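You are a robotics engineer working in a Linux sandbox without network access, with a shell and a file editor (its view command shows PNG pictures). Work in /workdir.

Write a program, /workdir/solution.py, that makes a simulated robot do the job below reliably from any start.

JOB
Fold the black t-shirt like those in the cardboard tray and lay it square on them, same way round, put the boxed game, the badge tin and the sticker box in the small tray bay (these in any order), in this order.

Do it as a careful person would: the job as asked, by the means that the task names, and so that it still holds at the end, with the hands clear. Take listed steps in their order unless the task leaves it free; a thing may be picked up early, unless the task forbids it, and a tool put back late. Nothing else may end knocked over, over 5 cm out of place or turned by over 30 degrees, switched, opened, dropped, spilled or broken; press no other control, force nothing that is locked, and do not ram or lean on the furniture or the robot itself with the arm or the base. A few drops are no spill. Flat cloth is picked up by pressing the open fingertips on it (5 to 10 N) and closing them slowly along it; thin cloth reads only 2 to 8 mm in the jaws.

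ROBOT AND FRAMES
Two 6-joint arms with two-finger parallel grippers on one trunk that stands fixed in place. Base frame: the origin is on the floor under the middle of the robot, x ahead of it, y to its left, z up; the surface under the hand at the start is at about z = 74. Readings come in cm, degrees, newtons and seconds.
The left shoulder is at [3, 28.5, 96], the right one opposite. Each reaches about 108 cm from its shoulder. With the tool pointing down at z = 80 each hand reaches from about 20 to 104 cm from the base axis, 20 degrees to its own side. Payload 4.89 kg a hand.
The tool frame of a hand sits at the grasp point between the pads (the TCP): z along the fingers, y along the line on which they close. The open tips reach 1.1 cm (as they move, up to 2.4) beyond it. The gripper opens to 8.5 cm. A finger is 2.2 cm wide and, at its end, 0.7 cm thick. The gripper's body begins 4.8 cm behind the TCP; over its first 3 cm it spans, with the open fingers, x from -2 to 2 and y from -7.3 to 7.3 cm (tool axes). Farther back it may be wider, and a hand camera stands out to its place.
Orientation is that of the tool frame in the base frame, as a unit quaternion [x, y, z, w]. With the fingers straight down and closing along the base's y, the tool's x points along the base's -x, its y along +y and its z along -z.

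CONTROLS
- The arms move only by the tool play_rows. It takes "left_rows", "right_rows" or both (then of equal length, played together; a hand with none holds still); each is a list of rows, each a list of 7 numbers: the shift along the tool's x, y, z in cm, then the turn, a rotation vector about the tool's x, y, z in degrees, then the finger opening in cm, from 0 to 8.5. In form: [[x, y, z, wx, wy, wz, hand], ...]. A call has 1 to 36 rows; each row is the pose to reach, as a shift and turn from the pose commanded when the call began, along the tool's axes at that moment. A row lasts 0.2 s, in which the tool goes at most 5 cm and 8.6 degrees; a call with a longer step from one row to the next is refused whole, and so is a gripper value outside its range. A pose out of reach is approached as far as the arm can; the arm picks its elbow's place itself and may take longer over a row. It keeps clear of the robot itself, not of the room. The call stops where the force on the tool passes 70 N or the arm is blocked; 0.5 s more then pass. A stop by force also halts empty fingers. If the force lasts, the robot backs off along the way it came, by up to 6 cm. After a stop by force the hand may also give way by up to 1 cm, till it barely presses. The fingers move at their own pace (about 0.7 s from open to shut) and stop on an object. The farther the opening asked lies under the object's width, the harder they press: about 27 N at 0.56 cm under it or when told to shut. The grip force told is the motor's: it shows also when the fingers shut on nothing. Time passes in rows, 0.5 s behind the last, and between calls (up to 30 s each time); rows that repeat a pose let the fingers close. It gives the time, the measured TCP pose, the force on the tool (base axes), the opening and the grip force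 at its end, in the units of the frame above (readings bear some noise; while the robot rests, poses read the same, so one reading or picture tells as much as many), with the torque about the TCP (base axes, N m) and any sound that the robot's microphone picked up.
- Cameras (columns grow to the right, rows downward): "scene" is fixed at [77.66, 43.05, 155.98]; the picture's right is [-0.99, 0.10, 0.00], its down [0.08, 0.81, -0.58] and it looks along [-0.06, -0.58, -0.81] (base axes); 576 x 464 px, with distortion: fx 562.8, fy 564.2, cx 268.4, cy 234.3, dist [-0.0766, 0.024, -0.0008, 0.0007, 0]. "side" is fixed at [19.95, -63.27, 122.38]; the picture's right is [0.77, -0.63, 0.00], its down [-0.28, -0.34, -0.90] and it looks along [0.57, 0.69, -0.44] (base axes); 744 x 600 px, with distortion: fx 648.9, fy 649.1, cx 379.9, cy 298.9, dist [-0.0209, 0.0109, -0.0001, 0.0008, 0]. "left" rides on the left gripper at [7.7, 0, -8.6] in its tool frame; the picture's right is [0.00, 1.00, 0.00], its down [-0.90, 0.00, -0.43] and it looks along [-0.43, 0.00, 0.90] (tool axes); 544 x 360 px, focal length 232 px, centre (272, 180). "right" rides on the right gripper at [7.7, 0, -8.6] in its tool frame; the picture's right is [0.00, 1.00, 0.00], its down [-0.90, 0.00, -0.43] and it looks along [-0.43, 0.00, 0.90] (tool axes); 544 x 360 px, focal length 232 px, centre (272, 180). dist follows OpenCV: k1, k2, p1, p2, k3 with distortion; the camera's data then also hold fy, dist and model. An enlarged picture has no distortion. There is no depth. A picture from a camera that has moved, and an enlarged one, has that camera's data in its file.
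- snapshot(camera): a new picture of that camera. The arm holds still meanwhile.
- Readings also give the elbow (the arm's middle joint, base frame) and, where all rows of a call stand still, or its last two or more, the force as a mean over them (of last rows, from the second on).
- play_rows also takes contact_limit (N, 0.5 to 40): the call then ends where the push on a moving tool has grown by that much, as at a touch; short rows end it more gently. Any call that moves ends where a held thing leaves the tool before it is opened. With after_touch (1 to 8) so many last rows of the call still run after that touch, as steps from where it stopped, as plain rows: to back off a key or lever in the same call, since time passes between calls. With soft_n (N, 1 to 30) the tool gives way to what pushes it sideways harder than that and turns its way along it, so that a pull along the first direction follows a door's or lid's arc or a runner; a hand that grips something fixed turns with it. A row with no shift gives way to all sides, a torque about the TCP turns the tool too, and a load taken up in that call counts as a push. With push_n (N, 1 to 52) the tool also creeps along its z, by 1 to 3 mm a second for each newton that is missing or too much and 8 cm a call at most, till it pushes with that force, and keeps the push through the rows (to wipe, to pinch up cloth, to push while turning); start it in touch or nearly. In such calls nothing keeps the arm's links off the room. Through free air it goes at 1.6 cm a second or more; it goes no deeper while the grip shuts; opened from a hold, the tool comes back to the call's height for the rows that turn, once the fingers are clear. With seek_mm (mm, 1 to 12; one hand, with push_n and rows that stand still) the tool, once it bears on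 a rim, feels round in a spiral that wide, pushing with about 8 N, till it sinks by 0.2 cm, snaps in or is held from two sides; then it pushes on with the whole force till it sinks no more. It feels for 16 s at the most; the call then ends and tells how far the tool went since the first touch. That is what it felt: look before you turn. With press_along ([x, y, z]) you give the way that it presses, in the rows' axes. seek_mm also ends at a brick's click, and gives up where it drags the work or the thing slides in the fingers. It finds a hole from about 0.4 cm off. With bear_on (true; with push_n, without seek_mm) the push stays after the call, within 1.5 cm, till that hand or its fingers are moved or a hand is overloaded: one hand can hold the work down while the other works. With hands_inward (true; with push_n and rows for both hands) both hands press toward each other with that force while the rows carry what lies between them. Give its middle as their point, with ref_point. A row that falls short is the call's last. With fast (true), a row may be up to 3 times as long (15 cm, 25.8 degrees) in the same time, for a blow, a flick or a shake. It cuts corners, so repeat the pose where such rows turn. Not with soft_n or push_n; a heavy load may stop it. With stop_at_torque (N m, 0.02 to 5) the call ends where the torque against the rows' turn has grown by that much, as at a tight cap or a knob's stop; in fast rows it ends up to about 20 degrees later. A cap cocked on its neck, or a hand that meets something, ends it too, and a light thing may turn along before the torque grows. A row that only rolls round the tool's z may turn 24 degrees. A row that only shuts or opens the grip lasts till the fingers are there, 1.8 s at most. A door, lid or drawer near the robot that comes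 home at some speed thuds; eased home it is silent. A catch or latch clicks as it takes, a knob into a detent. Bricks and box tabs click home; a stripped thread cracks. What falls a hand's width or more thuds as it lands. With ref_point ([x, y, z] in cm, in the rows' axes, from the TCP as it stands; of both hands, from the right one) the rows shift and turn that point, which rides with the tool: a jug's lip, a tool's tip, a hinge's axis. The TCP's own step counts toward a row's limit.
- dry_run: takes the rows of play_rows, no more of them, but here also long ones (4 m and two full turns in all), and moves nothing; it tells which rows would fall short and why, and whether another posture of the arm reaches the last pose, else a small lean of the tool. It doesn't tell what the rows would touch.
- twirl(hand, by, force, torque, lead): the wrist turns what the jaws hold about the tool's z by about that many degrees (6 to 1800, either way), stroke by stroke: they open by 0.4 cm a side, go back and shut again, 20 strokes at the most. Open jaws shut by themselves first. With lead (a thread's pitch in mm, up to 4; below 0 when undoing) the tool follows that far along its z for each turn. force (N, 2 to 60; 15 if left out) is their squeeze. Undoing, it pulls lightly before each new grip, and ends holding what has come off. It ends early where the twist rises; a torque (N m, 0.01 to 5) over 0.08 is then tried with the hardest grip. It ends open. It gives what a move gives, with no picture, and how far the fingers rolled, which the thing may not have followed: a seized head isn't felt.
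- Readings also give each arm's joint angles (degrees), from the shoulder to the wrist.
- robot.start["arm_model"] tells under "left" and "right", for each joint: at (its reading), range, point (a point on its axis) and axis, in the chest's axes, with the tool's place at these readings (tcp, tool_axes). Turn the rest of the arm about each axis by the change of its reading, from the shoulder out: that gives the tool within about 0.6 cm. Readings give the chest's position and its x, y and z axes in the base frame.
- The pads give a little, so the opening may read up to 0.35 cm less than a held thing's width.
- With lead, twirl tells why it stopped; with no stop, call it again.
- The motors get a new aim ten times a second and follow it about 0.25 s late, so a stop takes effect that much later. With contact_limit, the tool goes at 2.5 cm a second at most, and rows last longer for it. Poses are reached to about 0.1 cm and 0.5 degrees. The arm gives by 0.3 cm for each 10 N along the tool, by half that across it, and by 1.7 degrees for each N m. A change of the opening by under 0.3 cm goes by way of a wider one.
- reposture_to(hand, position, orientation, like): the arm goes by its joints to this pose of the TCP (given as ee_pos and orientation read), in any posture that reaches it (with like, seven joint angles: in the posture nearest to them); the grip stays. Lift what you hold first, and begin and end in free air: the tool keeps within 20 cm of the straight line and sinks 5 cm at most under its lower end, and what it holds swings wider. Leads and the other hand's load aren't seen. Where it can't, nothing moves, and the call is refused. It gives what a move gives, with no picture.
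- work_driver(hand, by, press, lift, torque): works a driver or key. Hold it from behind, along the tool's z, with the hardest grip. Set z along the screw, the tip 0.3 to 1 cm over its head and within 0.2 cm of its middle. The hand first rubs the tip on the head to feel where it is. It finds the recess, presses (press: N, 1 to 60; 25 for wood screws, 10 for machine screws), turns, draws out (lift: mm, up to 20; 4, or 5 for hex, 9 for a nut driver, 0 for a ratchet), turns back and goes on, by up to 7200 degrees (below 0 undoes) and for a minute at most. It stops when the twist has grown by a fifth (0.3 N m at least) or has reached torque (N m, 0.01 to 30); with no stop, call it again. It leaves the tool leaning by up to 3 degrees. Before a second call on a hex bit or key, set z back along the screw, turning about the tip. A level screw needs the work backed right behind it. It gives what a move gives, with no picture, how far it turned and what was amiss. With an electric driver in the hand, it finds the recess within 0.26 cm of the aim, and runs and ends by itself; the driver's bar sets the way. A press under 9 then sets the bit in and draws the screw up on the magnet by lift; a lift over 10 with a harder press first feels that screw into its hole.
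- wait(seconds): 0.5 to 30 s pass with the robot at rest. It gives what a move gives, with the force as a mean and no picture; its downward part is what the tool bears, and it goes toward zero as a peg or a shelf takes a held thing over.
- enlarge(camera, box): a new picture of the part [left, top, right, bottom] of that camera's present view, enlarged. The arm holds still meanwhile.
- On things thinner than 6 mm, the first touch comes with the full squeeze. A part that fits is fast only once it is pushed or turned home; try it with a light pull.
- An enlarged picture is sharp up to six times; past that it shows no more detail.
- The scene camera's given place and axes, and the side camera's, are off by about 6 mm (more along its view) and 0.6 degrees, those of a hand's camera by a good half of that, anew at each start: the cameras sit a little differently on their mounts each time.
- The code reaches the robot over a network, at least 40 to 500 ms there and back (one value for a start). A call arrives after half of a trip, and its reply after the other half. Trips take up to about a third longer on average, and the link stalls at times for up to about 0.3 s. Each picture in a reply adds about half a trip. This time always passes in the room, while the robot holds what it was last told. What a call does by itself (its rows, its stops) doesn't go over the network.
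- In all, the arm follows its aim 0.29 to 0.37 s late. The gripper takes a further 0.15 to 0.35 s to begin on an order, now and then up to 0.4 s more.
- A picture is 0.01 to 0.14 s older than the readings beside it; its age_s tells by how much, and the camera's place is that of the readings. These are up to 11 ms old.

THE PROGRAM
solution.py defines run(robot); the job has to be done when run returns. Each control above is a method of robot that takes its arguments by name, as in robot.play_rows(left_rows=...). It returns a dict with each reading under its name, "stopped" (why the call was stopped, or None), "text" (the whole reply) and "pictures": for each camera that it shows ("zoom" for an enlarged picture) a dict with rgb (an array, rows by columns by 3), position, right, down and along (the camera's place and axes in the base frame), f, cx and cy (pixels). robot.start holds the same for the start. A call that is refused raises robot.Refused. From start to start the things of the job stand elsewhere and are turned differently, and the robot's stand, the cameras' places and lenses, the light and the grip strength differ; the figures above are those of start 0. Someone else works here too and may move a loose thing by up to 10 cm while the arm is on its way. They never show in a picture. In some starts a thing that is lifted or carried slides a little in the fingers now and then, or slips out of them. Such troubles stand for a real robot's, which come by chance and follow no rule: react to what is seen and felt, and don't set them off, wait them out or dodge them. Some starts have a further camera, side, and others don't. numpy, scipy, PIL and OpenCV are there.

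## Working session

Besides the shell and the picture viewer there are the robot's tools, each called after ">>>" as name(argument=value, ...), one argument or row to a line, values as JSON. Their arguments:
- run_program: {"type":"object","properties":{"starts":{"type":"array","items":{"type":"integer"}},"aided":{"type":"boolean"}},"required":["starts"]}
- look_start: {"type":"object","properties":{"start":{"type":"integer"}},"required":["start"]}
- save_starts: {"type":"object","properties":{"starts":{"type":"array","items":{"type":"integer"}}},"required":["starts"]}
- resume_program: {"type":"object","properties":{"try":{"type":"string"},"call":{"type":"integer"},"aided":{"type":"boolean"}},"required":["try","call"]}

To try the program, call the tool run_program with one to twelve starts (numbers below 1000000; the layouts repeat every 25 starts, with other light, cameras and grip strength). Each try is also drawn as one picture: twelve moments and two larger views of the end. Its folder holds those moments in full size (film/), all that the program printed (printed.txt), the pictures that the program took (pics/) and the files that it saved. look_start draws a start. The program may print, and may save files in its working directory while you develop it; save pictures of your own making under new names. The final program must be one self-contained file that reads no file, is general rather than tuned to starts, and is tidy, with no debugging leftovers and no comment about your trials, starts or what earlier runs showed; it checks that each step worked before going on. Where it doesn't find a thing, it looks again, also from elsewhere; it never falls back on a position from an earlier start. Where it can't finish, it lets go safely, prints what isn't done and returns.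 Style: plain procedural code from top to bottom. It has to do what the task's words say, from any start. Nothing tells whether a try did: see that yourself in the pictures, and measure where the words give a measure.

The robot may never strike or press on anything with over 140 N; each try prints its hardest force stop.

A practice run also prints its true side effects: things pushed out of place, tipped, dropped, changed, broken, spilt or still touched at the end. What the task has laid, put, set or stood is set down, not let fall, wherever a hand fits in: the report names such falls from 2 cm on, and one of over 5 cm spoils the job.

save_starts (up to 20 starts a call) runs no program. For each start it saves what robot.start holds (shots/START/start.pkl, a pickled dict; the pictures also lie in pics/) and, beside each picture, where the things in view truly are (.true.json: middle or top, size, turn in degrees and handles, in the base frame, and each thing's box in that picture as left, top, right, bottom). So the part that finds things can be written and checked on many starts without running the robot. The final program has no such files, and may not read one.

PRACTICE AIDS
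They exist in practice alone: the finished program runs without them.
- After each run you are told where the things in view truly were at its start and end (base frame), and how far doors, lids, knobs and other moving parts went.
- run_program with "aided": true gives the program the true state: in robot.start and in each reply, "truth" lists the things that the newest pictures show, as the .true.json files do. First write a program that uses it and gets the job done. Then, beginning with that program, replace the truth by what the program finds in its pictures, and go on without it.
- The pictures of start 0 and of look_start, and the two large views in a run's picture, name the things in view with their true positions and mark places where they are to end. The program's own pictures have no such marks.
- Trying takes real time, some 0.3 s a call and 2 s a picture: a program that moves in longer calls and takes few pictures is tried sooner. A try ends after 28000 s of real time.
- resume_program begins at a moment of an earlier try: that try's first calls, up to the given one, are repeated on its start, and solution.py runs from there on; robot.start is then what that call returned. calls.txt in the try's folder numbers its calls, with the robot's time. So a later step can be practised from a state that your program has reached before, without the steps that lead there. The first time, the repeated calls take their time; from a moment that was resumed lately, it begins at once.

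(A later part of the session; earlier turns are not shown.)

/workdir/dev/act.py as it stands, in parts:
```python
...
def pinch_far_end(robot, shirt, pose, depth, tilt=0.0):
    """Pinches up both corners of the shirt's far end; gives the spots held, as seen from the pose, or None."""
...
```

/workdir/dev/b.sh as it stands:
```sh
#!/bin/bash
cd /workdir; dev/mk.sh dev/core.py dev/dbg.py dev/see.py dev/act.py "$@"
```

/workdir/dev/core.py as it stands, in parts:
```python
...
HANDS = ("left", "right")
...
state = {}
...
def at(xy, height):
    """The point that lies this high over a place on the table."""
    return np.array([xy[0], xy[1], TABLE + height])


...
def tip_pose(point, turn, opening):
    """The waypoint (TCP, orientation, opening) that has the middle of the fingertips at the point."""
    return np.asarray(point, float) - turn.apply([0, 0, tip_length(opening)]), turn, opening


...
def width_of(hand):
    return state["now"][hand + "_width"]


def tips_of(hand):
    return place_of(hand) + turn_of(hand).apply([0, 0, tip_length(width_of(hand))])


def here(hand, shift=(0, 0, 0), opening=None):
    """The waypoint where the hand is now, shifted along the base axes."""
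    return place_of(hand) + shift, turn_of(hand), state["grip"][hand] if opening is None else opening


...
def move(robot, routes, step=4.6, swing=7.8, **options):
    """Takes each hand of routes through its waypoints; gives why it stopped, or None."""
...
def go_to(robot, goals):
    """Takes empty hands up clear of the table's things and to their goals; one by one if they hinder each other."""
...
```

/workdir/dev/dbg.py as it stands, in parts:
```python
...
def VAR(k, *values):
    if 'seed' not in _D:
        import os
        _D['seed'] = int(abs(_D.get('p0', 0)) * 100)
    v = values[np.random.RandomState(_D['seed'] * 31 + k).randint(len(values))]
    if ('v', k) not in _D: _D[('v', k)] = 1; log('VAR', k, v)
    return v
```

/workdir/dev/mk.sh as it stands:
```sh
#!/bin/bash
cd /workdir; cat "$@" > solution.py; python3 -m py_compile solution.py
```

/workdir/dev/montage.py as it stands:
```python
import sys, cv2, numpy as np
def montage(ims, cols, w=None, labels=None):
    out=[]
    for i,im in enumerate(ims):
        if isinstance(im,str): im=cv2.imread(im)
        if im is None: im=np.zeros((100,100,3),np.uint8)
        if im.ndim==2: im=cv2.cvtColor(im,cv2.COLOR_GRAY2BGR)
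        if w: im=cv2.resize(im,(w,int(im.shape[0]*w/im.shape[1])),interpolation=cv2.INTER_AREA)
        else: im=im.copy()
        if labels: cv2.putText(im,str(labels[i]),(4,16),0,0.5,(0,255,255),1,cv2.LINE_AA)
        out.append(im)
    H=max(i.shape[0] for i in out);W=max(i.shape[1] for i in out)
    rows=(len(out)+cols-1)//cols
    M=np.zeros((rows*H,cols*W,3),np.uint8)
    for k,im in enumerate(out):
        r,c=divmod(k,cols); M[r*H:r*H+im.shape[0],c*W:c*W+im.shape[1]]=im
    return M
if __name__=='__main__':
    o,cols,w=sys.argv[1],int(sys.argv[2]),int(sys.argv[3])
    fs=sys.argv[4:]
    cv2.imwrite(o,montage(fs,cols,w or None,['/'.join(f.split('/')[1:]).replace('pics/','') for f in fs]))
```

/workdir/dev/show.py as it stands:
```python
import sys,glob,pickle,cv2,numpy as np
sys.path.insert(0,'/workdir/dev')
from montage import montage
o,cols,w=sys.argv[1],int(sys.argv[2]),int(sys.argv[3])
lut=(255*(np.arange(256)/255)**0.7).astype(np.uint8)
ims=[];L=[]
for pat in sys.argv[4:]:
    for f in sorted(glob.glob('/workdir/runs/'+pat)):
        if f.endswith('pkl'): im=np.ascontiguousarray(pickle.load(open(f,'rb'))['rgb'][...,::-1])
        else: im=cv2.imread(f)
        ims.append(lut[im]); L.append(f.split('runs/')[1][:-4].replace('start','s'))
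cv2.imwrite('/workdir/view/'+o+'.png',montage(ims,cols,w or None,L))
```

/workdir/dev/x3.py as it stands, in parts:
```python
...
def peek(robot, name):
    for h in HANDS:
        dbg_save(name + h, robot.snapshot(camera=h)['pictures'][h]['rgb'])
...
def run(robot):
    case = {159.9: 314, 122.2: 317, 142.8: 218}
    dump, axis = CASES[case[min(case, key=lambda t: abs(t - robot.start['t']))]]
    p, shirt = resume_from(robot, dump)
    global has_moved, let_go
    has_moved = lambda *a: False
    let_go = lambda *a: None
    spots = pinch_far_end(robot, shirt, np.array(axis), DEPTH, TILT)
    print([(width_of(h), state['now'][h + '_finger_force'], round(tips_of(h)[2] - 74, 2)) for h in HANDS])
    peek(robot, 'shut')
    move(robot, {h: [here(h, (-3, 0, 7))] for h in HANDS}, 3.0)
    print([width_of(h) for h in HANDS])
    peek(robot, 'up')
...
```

>>> resume_program(
  try="014_start314",
  call=70,
)

```text
start 314: the program ran to its end; ended at 177 s after 11 calls; force stops 0; side effects: club tee is still touched; picture: runs/015_start314/film.png
truly, at the start (base frame, cm): black t-shirt middle [43.2, -27.4, 77.2], its own corners (two of the hem, then the upper outer ends) [[51.1, -26.9, 74.1], [43.9, -27.9, 74.1], [38.3, -17.6, 74.1], [48.7, -35.1, 74.1]], the middle of its top edge [34.8, -25.3, 74.5], 20% lying open; boxed game middle [69.4, -10.8, 77.7], turned -36.0 degrees; small tray bay top [59.8, 10.1, 74.4], turned -88.0 degrees; badge tin middle [77.2, 17.0, 75.3], turned -84.0 degrees; sticker box middle [72.8, 6.4, 75.5], turned 120.0 degrees; care caddy middle [57.6, 37.0, 75.5], turned -90.0 degrees; air blower middle [40.0, 29.5, 79.1], turned -90.0 degrees; contact fluid bottle middle [40.0, 37.0, 77.5], turned -90.0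 degrees; stall tray middle [44.8, 9.6, 75.4], turned -88.0 degrees; folded black t-shirt middle [38.5, 8.9, 77.5], turned -87.0 degrees; swab tube middle [33.0, 29.5, 77.8], turned -90.0 degrees; folded black t-shirt middle [39.7, 9.5, 75.4], turned -89.0 degrees; screen spray bottle middle [40.0, 44.5, 79.0], turned -90.0 degrees; contact eraser middle [33.0, 37.0, 76.3], turned -90.0 degrees; green nozzle cap middle [29.7, 33.3, 74.9], turned 90.0 degrees; key brush middle [33.0, 44.5, 77.8], turned -90.0 degrees
truly, at the end (base frame, cm): black t-shirt middle [42.7, -37.9, 75.1], its own corners (two of the hem, then the upper outer ends) [[62.9, -33.5, 76.6], [64.3, -45.3, 74.9], [30.7, -40.3, 76.2], [29.3, -31.9, 75.0]], the middle of its top edge [22.8, -39.0, 74.2], 47% lying open; boxed game middle [69.4, -10.8, 77.7], turned -36.0 degrees; small tray bay top [59.8, 10.1, 74.4], turned -88.0 degrees; badge tin middle [77.2, 17.0, 75.3], turned -84.0 degrees; sticker box middle [72.8, 6.4, 75.5], turned 120.0 degrees; black thumb nut middle [61.3, -67.0, 79.2], turned -90.0 degrees; new memory chip middle [71.8, -69.5, 75.3], turned -90.0 degrees; chip pad middle [74.0, -69.5, 74.4], turned -90.0 degrees; grey washing tub middle [87.5, -21.4, 78.2], turned -96.0 degrees; new video chip middle [76.2, -69.5, 75.3], turned -90.0 degrees; tin shield middle [56.5, -73.2, 77.7], turned -90.0 degrees; black thumb nut middle [61.3, -79.4, 79.2], turned -90.0 degrees; black thumb nut middle [51.7, -79.4, 79.2], turned -90.0 degrees; system chip middle [56.3, -84.6, 75.7], turned -90.0 degrees; red scrap tray middle [74.0, -83.5, 75.1], turned -90.0 degrees; sound chip middle [52.7, -84.6, 75.7], turned -90.0 degrees
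[(0.29, 35.1, np.float64(0.6)), (0.02, 28.1, np.float64(0.31))]
[0.29, 0.02]
```

```bash
cd /workdir; sed -i 's/^DEPTH, TILT = .*/DEPTH, TILT = 2.5, 5/' dev/x3.py && dev/b.sh dev/x3.py
```

```text
(no output)
```

>>> resume_program(
  try="014_start314",
  call=70,
)

```text
start 314: the program ran to its end; ended at 174 s after 10 calls; force stops 0; side effects: club tee is still touched; picture: runs/016_start314/film.png
truly, at the start (base frame, cm): black t-shirt middle [43.2, -27.4, 77.2], its own corners (two of the hem, then the upper outer ends) [[51.1, -26.9, 74.1], [43.9, -27.9, 74.1], [38.3, -17.6, 74.1], [48.7, -35.1, 74.1]], the middle of its top edge [34.8, -25.3, 74.5], 20% lying open; boxed game middle [69.4, -10.8, 77.7], turned -36.0 degrees; small tray bay top [59.8, 10.1, 74.4], turned -88.0 degrees; badge tin middle [77.2, 17.0, 75.3], turned -84.0 degrees; sticker box middle [72.8, 6.4, 75.5], turned 120.0 degrees; care caddy middle [57.6, 37.0, 75.5], turned -90.0 degrees; air blower middle [40.0, 29.5, 79.1], turned -90.0 degrees; contact fluid bottle middle [40.0, 37.0, 77.5], turned -90.0 degrees; stall tray middle [44.8, 9.6, 75.4], turned -88.0 degrees; folded black t-shirt middle [38.5, 8.9, 77.5], turned -87.0 degrees; swab tube middle [33.0, 29.5, 77.8], turned -90.0 degrees; folded black t-shirt middle [39.7, 9.5, 75.4], turned -89.0 degrees; screen spray bottle middle [40.0, 44.5, 79.0], turned -90.0 degrees; contact eraser middle [33.0, 37.0, 76.3], turned -90.0 degrees; green nozzle cap middle [29.7, 33.3, 74.9], turned 90.0 degrees; key brush middle [33.0, 44.5, 77.8], turned -90.0 degrees
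truly, at the end (base frame, cm): black t-shirt middle [42.6, -37.9, 75.1], its own corners (two of the hem, then the upper outer ends) [[62.9, -33.7, 76.3], [63.9, -45.4, 74.9], [30.5, -40.3, 76.2], [29.2, -31.9, 75.0]], the middle of its top edge [22.8, -39.0, 74.2], 47% lying open; boxed game middle [69.4, -10.8, 77.7], turned -36.0 degrees; small tray bay top [59.8, 10.1, 74.4], turned -88.0 degrees; badge tin middle [77.2, 17.0, 75.3], turned -84.0 degrees; sticker box middle [72.8, 6.4, 75.5], turned 120.0 degrees; black thumb nut middle [61.3, -67.0, 79.2], turned -90.0 degrees; new memory chip middle [71.8, -69.5, 75.3], turned -90.0 degrees; grey washing tub middle [87.5, -21.4, 78.2], turned -96.0 degrees; chip pad middle [74.0, -69.5, 74.4], turned -90.0 degrees; new video chip middle [76.2, -69.5, 75.3], turned -90.0 degrees; tin shield middle [56.5, -73.2, 77.7], turned -90.0 degrees; black thumb nut middle [61.3, -79.4, 79.2], turned -90.0 degrees; black thumb nut middle [51.7, -79.4, 79.2], turned -90.0 degrees; system chip middle [56.3, -84.6, 75.7], turned -90.0 degrees; red scrap tray middle [74.0, -83.5, 75.1], turned -90.0 degrees; sound chip middle [52.7, -84.6, 75.7], turned -90.0 degrees
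[(0.3, 34.5, np.float64(0.48)), (0.02, 28.4, np.float64(0.3))]
[0.3, 0.02]
```

```bash
cd /workdir; python3 dev/show.py out 4 465 '015_start314/d*.png' '016_start314/d*.png'; cut -c1-250 runs/016_start314/log.txt
```

```text
inset 0.0
far end left 43.2 7.7 7.2 [40.3, 5.85] 12.0
inset 0.0
far end right 43.1 7.7 7.2 [40.4, -5.35] 6.0
[go_to] t=163.9 real=3 n=10 l:[65.4, -32.0, 7.0] e0.4 F[0.0, 0.2, 0.1] w4.73 g0.1 r:[65.5, -44.1, 7.1] e0.5 F[-0.3, -0.6, 0.0] w4.73 g0.1 
PIC 1 <genexpr>
PIC 2 <genexpr>
[pinch] t=167.9 real=9 n=13 l:[65.6, -32.5, 1.0] e0.2 F[-1.0, 0.1, -0.3] w4.73 g0.0 r:[65.7, -44.7, 1.1] e0.1 F[0.1, 0.0, 0.4] w4.73 g0.1 
[pinch] t=171.2 real=22 n=10 l:[63.9, -33.5, 0.5] e0.2 F[2.4, 1.2, 7.2] w0.3 g34.5 r:[63.7, -44.5, 0.3] e0.5 F[2.8, -0.2, 4.4] w0.02 g28.4 
[run] t=173.1 real=32 n=3 l:[62.5, -33.5, 3.2] e4.6 F[2.0, 1.0, -2.4] w0.3 g34.9 r:[62.2, -44.6, 3.4] e4.2 F[1.0, -1.2, -2.9] w0.02 g27.8 stopped in row 3 (right hand): the held thing left the tool; the commanded pose is now the measured one
```

View /workdir/view/out.png

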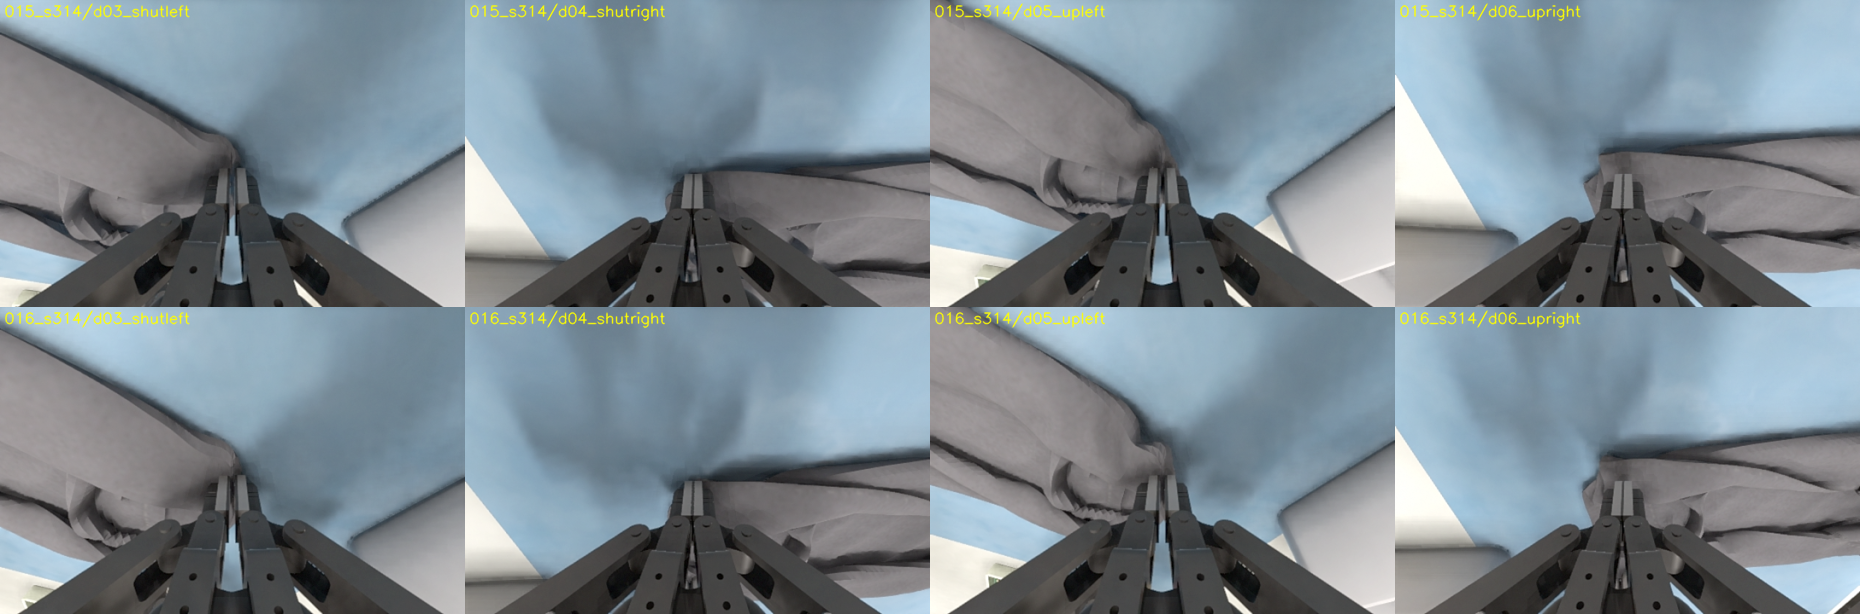

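```bash
cd /workdir && python3 - <<'E'
s=open('dev/x3.py').read()
a=s.index("    global has_moved")
s=s[:a]+'''    import os
    k = int(open('/workdir/dev/k.txt').read())
    V = VARIANTS[len([d for d in os.listdir('/workdir/runs') if d[:3].isdigit() and int(d[:3]) > k and os.path.exists('/workdir/runs/' + d + '/film.png')]) % len(VARIANTS)]
    print(V)
    def my_pinch(robot, shirt, grips, opening, hover=9.0, level=0.0):
        opening = V.get('open', opening); sw = V.get('sweep', 1); N = V.get('slow', 1)
        def over(height):
            return {hand: tip_pose(at(spot - 0.46 * sw * opening * np.array(inward), level + height), turn, opening) for hand, (spot, turn, inward) in grips.items()}
        go_to(robot, over(hover))
        move(robot, {hand: [goal] for hand, goal in over(1.0).items()}, 3.0)
        closing = np.array([(1, 0), (0.8, 0.01), (0.6, 0.1), (0.4, 0.2), (0, 0.3), (0, 0.45), (0, 0.46)])[1:]
        if N > 1: closing = [(max(0, 1 - i / N), 0.46 * min(1, (i - 0.7) / N)) for i in range(1, N + 3)]
        move(robot, {hand: [here(hand)] * 4 + [here(hand, (*(np.multiply(inward, sw * opening * shift) + 0.015 * row), 0), opening * part) for row, (part, shift) in enumerate(closing, 1)]
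                     for hand, (_, _, inward) in grips.items()}, push_n=V.get('push', 6))
        return True
    global pinch
    pinch = my_pinch
    pinch_far_end(robot, shirt, np.array(axis), V.get('depth', 2.5), V.get('tilt', 0))
    print([(width_of(h), state['now'][h + '_finger_force'], float(round(tips_of(h)[2] - 74, 2))) for h in HANDS])
    move(robot, {h: [here(h, (-3, 0, 7))] for h in HANDS}, 3.0)
    print([width_of(h) for h in HANDS])
    peek(robot, 'up')
VARIANTS = [dict(push=10), dict(slow=10), dict(sweep=0, depth=1.0, open=4.5), dict(sweep=0, depth=2.8, open=5, push=8)]
'''
open('dev/x3.py','w').write(s)
E
echo 16 > dev/k.txt; dev/b.sh dev/x3.py
```

```text
(no output)
```

>>> resume_program(
  try="014_start314",
  call=70,
)

```text
start 314: the program ran to its end; ended at 171 s after 6 calls; force stops 0; side effects: club tee is still touched; picture: runs/017_start314/film.png
truly, at the start (base frame, cm): black t-shirt middle [43.2, -27.4, 77.2], its own corners (two of the hem, then the upper outer ends) [[51.1, -26.9, 74.1], [43.9, -27.9, 74.1], [38.3, -17.6, 74.1], [48.7, -35.1, 74.1]], the middle of its top edge [34.8, -25.3, 74.5], 20% lying open; boxed game middle [69.4, -10.8, 77.7], turned -36.0 degrees; small tray bay top [59.8, 10.1, 74.4], turned -88.0 degrees; badge tin middle [77.2, 17.0, 75.3], turned -84.0 degrees; sticker box middle [72.8, 6.4, 75.5], turned 120.0 degrees; care caddy middle [57.6, 37.0, 75.5], turned -90.0 degrees; air blower middle [40.0, 29.5, 79.1], turned -90.0 degrees; contact fluid bottle middle [40.0, 37.0, 77.5], turned -90.0 degrees; stall tray middle [44.8, 9.6, 75.4], turned -88.0 degrees; folded black t-shirt middle [38.5, 8.9, 77.5], turned -87.0 degrees; swab tube middle [33.0, 29.5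, 77.8], turned -90.0 degrees; folded black t-shirt middle [39.7, 9.5, 75.4], turned -89.0 degrees; screen spray bottle middle [40.0, 44.5, 79.0], turned -90.0 degrees; contact eraser middle [33.0, 37.0, 76.3], turned -90.0 degrees; green nozzle cap middle [29.7, 33.3, 74.9], turned 90.0 degrees; key brush middle [33.0, 44.5, 77.8], turned -90.0 degrees
truly, at the end (base frame, cm): black t-shirt middle [42.5, -37.9, 75.3], its own corners (two of the hem, then the upper outer ends) [[61.3, -34.0, 79.8], [64.1, -44.4, 75.0], [30.7, -40.3, 76.2], [29.2, -31.9, 75.0]], the middle of its top edge [22.8, -39.0, 74.2], 46% lying open; boxed game middle [69.4, -10.8, 77.7], turned -36.0 degrees; small tray bay top [59.8, 10.1, 74.4], turned -88.0 degrees; badge tin middle [77.2, 17.0, 75.3], turned -84.0 degrees; sticker box middle [72.8, 6.4, 75.5], turned 120.0 degrees; black thumb nut middle [61.3, -67.0, 79.2], turned -90.0 degrees; new memory chip middle [71.8, -69.5, 75.3], turned -90.0 degrees; tin shield middle [56.5, -73.2, 77.7], turned -90.0 degrees; chip pad middle [74.0, -69.5, 74.4], turned -90.0 degrees; grey washing tub middle [87.5, -21.4, 78.2], turned -96.0 degrees; new video chip middle [76.2, -69.5, 75.3], turned -90.0 degrees; yellow cloth middle [94.9, -47.3, 75.6], its own corners [[83.5, -42.2, 74.9], [88.0, -47.5, 74.1], [100.7, -56.2, 74.1], [99.9, -42.7, 75.2]], 30% lying open; black thumb nut middle [61.3, -79.4, 79.2], turned -90.0 degrees; black thumb nut middle [51.7, -79.4, 79.2], turned -90.0 degrees; system chip middle [56.3, -84.6, 75.7], turned -90.0 degrees; sound chip middle [52.7, -84.6, 75.7], turned -90.0 degrees
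{'push': 10}
[(0.36, 7.8, 0.55), (0.0, 27.7, 0.29)]
[0.36, 0.0]
```

>>> resume_program(
  try="014_start314",
  call=70,
)

```text
start 314: the program ran to its end; ended at 172 s after 6 calls; force stops 0; side effects: club tee is still touched; picture: runs/018_start314/film.png
truly, at the start (base frame, cm): black t-shirt middle [43.2, -27.4, 77.2], its own corners (two of the hem, then the upper outer ends) [[51.1, -26.9, 74.1], [43.9, -27.9, 74.1], [38.3, -17.6, 74.1], [48.7, -35.1, 74.1]], the middle of its top edge [34.8, -25.3, 74.5], 20% lying open; boxed game middle [69.4, -10.8, 77.7], turned -36.0 degrees; small tray bay top [59.8, 10.1, 74.4], turned -88.0 degrees; badge tin middle [77.2, 17.0, 75.3], turned -84.0 degrees; sticker box middle [72.8, 6.4, 75.5], turned 120.0 degrees; care caddy middle [57.6, 37.0, 75.5], turned -90.0 degrees; air blower middle [40.0, 29.5, 79.1], turned -90.0 degrees; contact fluid bottle middle [40.0, 37.0, 77.5], turned -90.0 degrees; stall tray middle [44.8, 9.6, 75.4], turned -88.0 degrees; folded black t-shirt middle [38.5, 8.9, 77.5], turned -87.0 degrees; swab tube middle [33.0, 29.5, 77.8], turned -90.0 degrees; folded black t-shirt middle [39.7, 9.5, 75.4], turned -89.0 degrees; screen spray bottle middle [40.0, 44.5, 79.0], turned -90.0 degrees; contact eraser middle [33.0, 37.0, 76.3], turned -90.0 degrees; green nozzle cap middle [29.7, 33.3, 74.9], turned 90.0 degrees; key brush middle [33.0, 44.5, 77.8], turned -90.0 degrees
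truly, at the end (base frame, cm): black t-shirt middle [42.4, -37.9, 75.3], its own corners (two of the hem, then the upper outer ends) [[61.4, -33.9, 79.9], [63.9, -44.5, 75.0], [30.4, -40.3, 76.2], [29.2, -31.9, 75.0]], the middle of its top edge [22.8, -39.0, 74.2], 46% lying open; boxed game middle [69.4, -10.8, 77.7], turned -36.0 degrees; small tray bay top [59.8, 10.1, 74.4], turned -88.0 degrees; badge tin middle [77.2, 17.0, 75.3], turned -84.0 degrees; sticker box middle [72.8, 6.4, 75.5], turned 120.0 degrees; black thumb nut middle [61.3, -67.0, 79.2], turned -90.0 degrees; new memory chip middle [71.8, -69.5, 75.3], turned -90.0 degrees; chip pad middle [74.0, -69.5, 74.4], turned -90.0 degrees; tin shield middle [56.5, -73.2, 77.7], turned -90.0 degrees; grey washing tub middle [87.5, -21.4, 78.2], turned -96.0 degrees; new video chip middle [76.2, -69.5, 75.3], turned -90.0 degrees; yellow cloth middle [94.9, -47.3, 75.6], its own corners [[83.5, -42.2, 74.9], [88.0, -47.5, 74.1], [100.7, -56.2, 74.1], [99.9, -42.7, 75.2]], 30% lying open; black thumb nut middle [61.3, -79.4, 79.2], turned -90.0 degrees; black thumb nut middle [51.7, -79.4, 79.2], turned -90.0 degrees; system chip middle [56.3, -84.6, 75.7], turned -90.0 degrees; sound chip middle [52.7, -84.6, 75.7], turned -90.0 degrees
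{'slow': 10}
[(0.28, 34.8, 0.59), (0.0, 27.7, 0.32)]
[0.28, 0.0]
```

>>> resume_program(
  try="014_start314",
  call=70,
)

```text
start 314: the program ran to its end; ended at 175 s after 6 calls; force stops 0; side effects: club tee is still touched; picture: runs/019_start314/film.png
truly, at the start (base frame, cm): black t-shirt middle [43.2, -27.4, 77.2], its own corners (two of the hem, then the upper outer ends) [[51.1, -26.9, 74.1], [43.9, -27.9, 74.1], [38.3, -17.6, 74.1], [48.7, -35.1, 74.1]], the middle of its top edge [34.8, -25.3, 74.5], 20% lying open; boxed game middle [69.4, -10.8, 77.7], turned -36.0 degrees; small tray bay top [59.8, 10.1, 74.4], turned -88.0 degrees; badge tin middle [77.2, 17.0, 75.3], turned -84.0 degrees; sticker box middle [72.8, 6.4, 75.5], turned 120.0 degrees; care caddy middle [57.6, 37.0, 75.5], turned -90.0 degrees; air blower middle [40.0, 29.5, 79.1], turned -90.0 degrees; contact fluid bottle middle [40.0, 37.0, 77.5], turned -90.0 degrees; stall tray middle [44.8, 9.6, 75.4], turned -88.0 degrees; folded black t-shirt middle [38.5, 8.9, 77.5], turned -87.0 degrees; swab tube middle [33.0, 29.5, 77.8], turned -90.0 degrees; folded black t-shirt middle [39.7, 9.5, 75.4], turned -89.0 degrees; screen spray bottle middle [40.0, 44.5, 79.0], turned -90.0 degrees; contact eraser middle [33.0, 37.0, 76.3], turned -90.0 degrees; green nozzle cap middle [29.7, 33.3, 74.9], turned 90.0 degrees; key brush middle [33.0, 44.5, 77.8], turned -90.0 degrees
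truly, at the end (base frame, cm): black t-shirt middle [43.4, -38.0, 75.6], its own corners (two of the hem, then the upper outer ends) [[63.0, -33.7, 80.5], [62.3, -45.4, 81.7], [31.7, -40.3, 76.2], [30.2, -31.9, 75.1]], the middle of its top edge [23.6, -39.1, 74.2], 45% lying open; boxed game middle [69.4, -10.8, 77.7], turned -36.0 degrees; small tray bay top [59.8, 10.1, 74.4], turned -88.0 degrees; badge tin middle [77.2, 17.0, 75.3], turned -84.0 degrees; sticker box middle [72.8, 6.4, 75.5], turned 120.0 degrees; black thumb nut middle [61.3, -67.0, 79.2], turned -90.0 degrees; new memory chip middle [71.8, -69.5, 75.3], turned -90.0 degrees; grey washing tub middle [87.5, -21.4, 78.2], turned -96.0 degrees; chip pad middle [74.0, -69.5, 74.4], turned -90.0 degrees; new video chip middle [76.2, -69.5, 75.3], turned -90.0 degrees; tin shield middle [56.5, -73.2, 77.7], turned -90.0 degrees; yellow cloth middle [94.9, -47.3, 75.6], its own corners [[83.5, -42.2, 74.9], [88.0, -47.5, 74.1], [100.7, -56.2, 74.1], [99.9, -42.7, 75.2]], 30% lying open; black thumb nut middle [61.3, -79.4, 79.2], turned -90.0 degrees; black thumb nut middle [51.7, -79.4, 79.2], turned -90.0 degrees; system chip middle [56.3, -84.6, 75.7], turned -90.0 degrees; red scrap tray middle [74.0, -83.5, 75.1], turned -90.0 degrees
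{'sweep': 0, 'depth': 1.0, 'open': 4.5}
[(0.27, 5.6, 0.71), (0.39, 12.1, 0.3)]
[0.27, 0.3]
```

>>> resume_program(
  try="014_start314",
  call=70,
)

```text
start 314: the program ran to its end; ended at 176 s after 6 calls; force stops 0; side effects: club tee is still touched; picture: runs/020_start314/film.png
truly, at the start (base frame, cm): black t-shirt middle [43.2, -27.4, 77.2], its own corners (two of the hem, then the upper outer ends) [[51.1, -26.9, 74.1], [43.9, -27.9, 74.1], [38.3, -17.6, 74.1], [48.7, -35.1, 74.1]], the middle of its top edge [34.8, -25.3, 74.5], 20% lying open; boxed game middle [69.4, -10.8, 77.7], turned -36.0 degrees; small tray bay top [59.8, 10.1, 74.4], turned -88.0 degrees; badge tin middle [77.2, 17.0, 75.3], turned -84.0 degrees; sticker box middle [72.8, 6.4, 75.5], turned 120.0 degrees; care caddy middle [57.6, 37.0, 75.5], turned -90.0 degrees; air blower middle [40.0, 29.5, 79.1], turned -90.0 degrees; contact fluid bottle middle [40.0, 37.0, 77.5], turned -90.0 degrees; stall tray middle [44.8, 9.6, 75.4], turned -88.0 degrees; folded black t-shirt middle [38.5, 8.9, 77.5], turned -87.0 degrees; swab tube middle [33.0, 29.5, 77.8], turned -90.0 degrees; folded black t-shirt middle [39.7, 9.5, 75.4], turned -89.0 degrees; screen spray bottle middle [40.0, 44.5, 79.0], turned -90.0 degrees; contact eraser middle [33.0, 37.0, 76.3], turned -90.0 degrees; green nozzle cap middle [29.7, 33.3, 74.9], turned 90.0 degrees; key brush middle [33.0, 44.5, 77.8], turned -90.0 degrees
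truly, at the end (base frame, cm): black t-shirt middle [43.6, -37.9, 75.8], its own corners (two of the hem, then the upper outer ends) [[60.9, -34.1, 81.0], [60.6, -45.3, 82.0], [32.1, -40.4, 76.3], [30.6, -32.0, 75.1]], the middle of its top edge [24.1, -39.1, 74.2], 44% lying open; boxed game middle [69.4, -10.8, 77.7], turned -36.0 degrees; small tray bay top [59.8, 10.1, 74.4], turned -88.0 degrees; badge tin middle [77.2, 17.0, 75.3], turned -84.0 degrees; sticker box middle [72.8, 6.4, 75.5], turned 120.0 degrees; black thumb nut middle [61.3, -67.0, 79.2], turned -90.0 degrees; new memory chip middle [71.8, -69.5, 75.3], turned -90.0 degrees; tin shield middle [56.5, -73.2, 77.7], turned -90.0 degrees; chip pad middle [74.0, -69.5, 74.4], turned -90.0 degrees; grey washing tub middle [87.5, -21.4, 78.2], turned -96.0 degrees; new video chip middle [76.2, -69.5, 75.3], turned -90.0 degrees; black thumb nut middle [61.3, -79.4, 79.2], turned -90.0 degrees; yellow cloth middle [94.9, -47.3, 75.6], its own corners [[83.5, -42.2, 74.9], [88.0, -47.5, 74.1], [100.7, -56.2, 74.1], [99.9, -42.7, 75.2]], 30% lying open; black thumb nut middle [51.7, -79.4, 79.2], turned -90.0 degrees; system chip middle [56.3, -84.6, 75.7], turned -90.0 degrees; sound chip middle [52.7, -84.6, 75.7], turned -90.0 degrees
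{'sweep': 0, 'depth': 2.8, 'open': 5, 'push': 8}
[(0.39, 34.4, 0.61), (0.43, 11.0, 0.36)]
[0.39, 0.43]
```

```bash
cd /workdir; sed -i 's/^VARIANTS = .*/VARIANTS = [dict(sweep=0, depth=1.3, open=4.8)]/' dev/x3.py && dev/b.sh dev/x3.py
```

```text
(no output)
```

>>> resume_program(
  try="014_start317",
  call=63,
)

```text
start 317: the program ran to its end; ended at 138 s after 6 calls; force stops 0; side effects: club tee is still touched; picture: runs/021_start317/film.png
truly, at the start (base frame, cm): black t-shirt middle [43.8, -30.6, 77.2], its own corners (two of the hem, then the upper outer ends) [[35.9, -31.1, 74.1], [43.1, -30.1, 74.1], [48.7, -40.4, 74.1], [38.3, -22.9, 74.1]], the middle of its top edge [52.2, -32.7, 74.5], 20% lying open; boxed game middle [73.3, -0.9, 77.7], turned -134.0 degrees; small tray bay top [59.0, 3.0, 74.4], turned -88.0 degrees; badge tin middle [70.9, -14.9, 75.3], turned -139.0 degrees; sticker box middle [77.2, 13.2, 75.5], turned -39.0 degrees; air blower middle [40.0, 24.5, 79.1], turned -90.0 degrees; care caddy middle [57.6, 32.0, 75.5], turned -90.0 degrees; contact fluid bottle middle [40.0, 32.0, 77.5], turned -90.0 degrees; swab tube middle [33.0, 24.5, 77.8], turned -90.0 degrees; folded black t-shirt middle [37.7, 1.8, 77.5], turned -87.0 degrees; stall tray middle [44.0, 2.5, 75.4], turned -88.0 degrees; folded black t-shirt middle [38.9, 2.4, 75.4], turned -89.0 degrees; screen spray bottle middle [40.0, 39.5, 79.0], turned -90.0 degrees; contact eraser middle [33.0, 32.0, 76.3], turned -90.0 degrees; key brush middle [33.0, 39.5, 77.8], turned -90.0 degrees
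truly, at the end (base frame, cm): black t-shirt middle [46.0, -36.7, 75.3], its own corners (two of the hem, then the upper outer ends) [[64.5, -30.7, 81.3], [64.5, -38.8, 82.4], [35.7, -40.6, 76.3], [36.1, -36.1, 76.1]], the middle of its top edge [26.9, -38.3, 74.2], 48% lying open; boxed game middle [73.3, -0.9, 77.7], turned -134.0 degrees; small tray bay top [59.0, 3.0, 74.4], turned -88.0 degrees; badge tin middle [70.9, -14.9, 75.3], turned -139.0 degrees; sticker box middle [77.2, 13.2, 75.5], turned -39.0 degrees; grey washing tub middle [89.6, -24.2, 78.2], turned -89.0 degrees; burnt video chip middle [81.0, -63.8, 74.5], turned -90.0 degrees; burnt memory chip middle [84.2, -63.8, 74.5], turned -90.0 degrees; black thumb nut middle [61.3, -72.0, 79.2], turned -90.0 degrees; yellow cloth middle [94.9, -52.1, 75.7], its own corners [[83.5, -47.2, 74.9], [88.0, -52.5, 74.1], [100.4, -61.5, 74.1], [99.1, -47.6, 75.3]], 29% lying open; new memory chip middle [71.8, -74.5, 75.3], turned -90.0 degrees; chip pad middle [74.0, -74.5, 74.4], turned -90.0 degrees; new video chip middle [76.2, -74.5, 75.3], turned -90.0 degrees; tin shield middle [56.5, -78.2, 77.7], turned -90.0 degrees; stall tray middle [44.0, 2.5, 75.4], turned -88.0 degrees; folded black t-shirt middle [37.7, 1.8, 77.5], turned -87.0 degrees
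{'sweep': 0, 'depth': 1.3, 'open': 4.8}
[(0.31, 3.2, 0.77), (0.43, 7.8, 0.37)]
[0.16, 0.42]
```

>>> resume_program(
  try="013_start218",
  call=64,
)

```text
start 218: the program ran to its end; ended at 156 s after 6 calls; force stops 0; side effects: club tee is still touched; picture: runs/022_start218/film.png
truly, at the start (base frame, cm): black t-shirt middle [43.8, -25.6, 77.2], its own corners (two of the hem, then the upper outer ends) [[35.9, -26.1, 74.1], [43.1, -25.1, 74.1], [48.7, -35.4, 74.1], [38.3, -17.9, 74.1]], the middle of its top edge [52.2, -27.7, 74.5], 20% lying open; boxed game middle [78.3, 19.7, 77.7], turned -165.0 degrees; small tray bay top [63.3, 3.6, 74.4], turned -92.0 degrees; badge tin middle [78.8, 10.7, 75.3], turned 32.0 degrees; sticker box middle [74.5, -3.9, 75.5], turned -66.0 degrees; care caddy middle [57.6, 37.0, 75.5], turned -90.0 degrees; air blower middle [40.0, 29.5, 79.1], turned -90.0 degrees; stall tray middle [48.3, 4.2, 75.4], turned -92.0 degrees; folded black t-shirt middle [42.0, 4.0, 77.5], turned -91.0 degrees; contact fluid bottle middle [40.0, 37.0, 77.5], turned -90.0 degrees; grey washing tub middle [92.4, -11.3, 78.2], turned -91.0 degrees; folded black t-shirt middle [43.0, 4.2, 75.4], turned -94.0 degrees; swab tube middle [33.0, 29.5, 77.8], turned -90.0 degrees; care kit leaflet middle [93.9, 27.0, 87.3], turned -90.0 degrees; screen spray bottle middle [40.0, 44.5, 79.0], turned -90.0 degrees; contact eraser middle [33.0, 37.0, 76.3], turned -90.0 degrees
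truly, at the end (base frame, cm): black t-shirt middle [48.4, -34.1, 75.9], its own corners (two of the hem, then the upper outer ends) [[66.4, -30.3, 82.5], [65.3, -34.5, 83.0], [38.6, -35.9, 75.0], [38.6, -34.8, 77.7]], the middle of its top edge [29.4, -34.2, 74.3], 43% lying open; boxed game middle [78.3, 19.7, 77.7], turned -165.0 degrees; small tray bay top [63.3, 3.6, 74.4], turned -92.0 degrees; badge tin middle [78.8, 10.7, 75.3], turned 32.0 degrees; sticker box middle [74.5, -3.9, 75.5], turned -66.0 degrees; burnt video chip middle [81.0, -58.8, 74.5], turned -90.0 degrees; burnt memory chip middle [84.2, -58.8, 74.5], turned -90.0 degrees; black thumb nut middle [61.3, -67.0, 79.2], turned -90.0 degrees; yellow cloth middle [94.9, -47.1, 75.7], its own corners [[83.5, -42.2, 74.9], [88.0, -47.5, 74.1], [100.4, -56.5, 74.1], [99.1, -42.6, 75.3]], 29% lying open; new memory chip middle [71.8, -69.5, 75.3], turned -90.0 degrees; grey washing tub middle [92.4, -11.3, 78.2], turned -91.0 degrees; chip pad middle [74.0, -69.5, 74.4], turned -90.0 degrees; new video chip middle [76.2, -69.5, 75.3], turned -90.0 degrees; tin shield middle [56.5, -73.2, 77.7], turned -90.0 degrees; stall tray middle [48.3, 4.2, 75.4], turned -92.0 degrees; folded black t-shirt middle [42.0, 4.0, 77.5], turned -91.0 degrees
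{'sweep': 0, 'depth': 1.3, 'open': 4.8}
[(0.46, 30.0, 0.76), (0.44, 29.9, 0.33)]
[0.35, 0.44]
```

```bash
cd /workdir; python3 dev/show.py out 4 465 '019_*/d*.png' '02[012]_*/d*.png'
```

```text
(no output)
```

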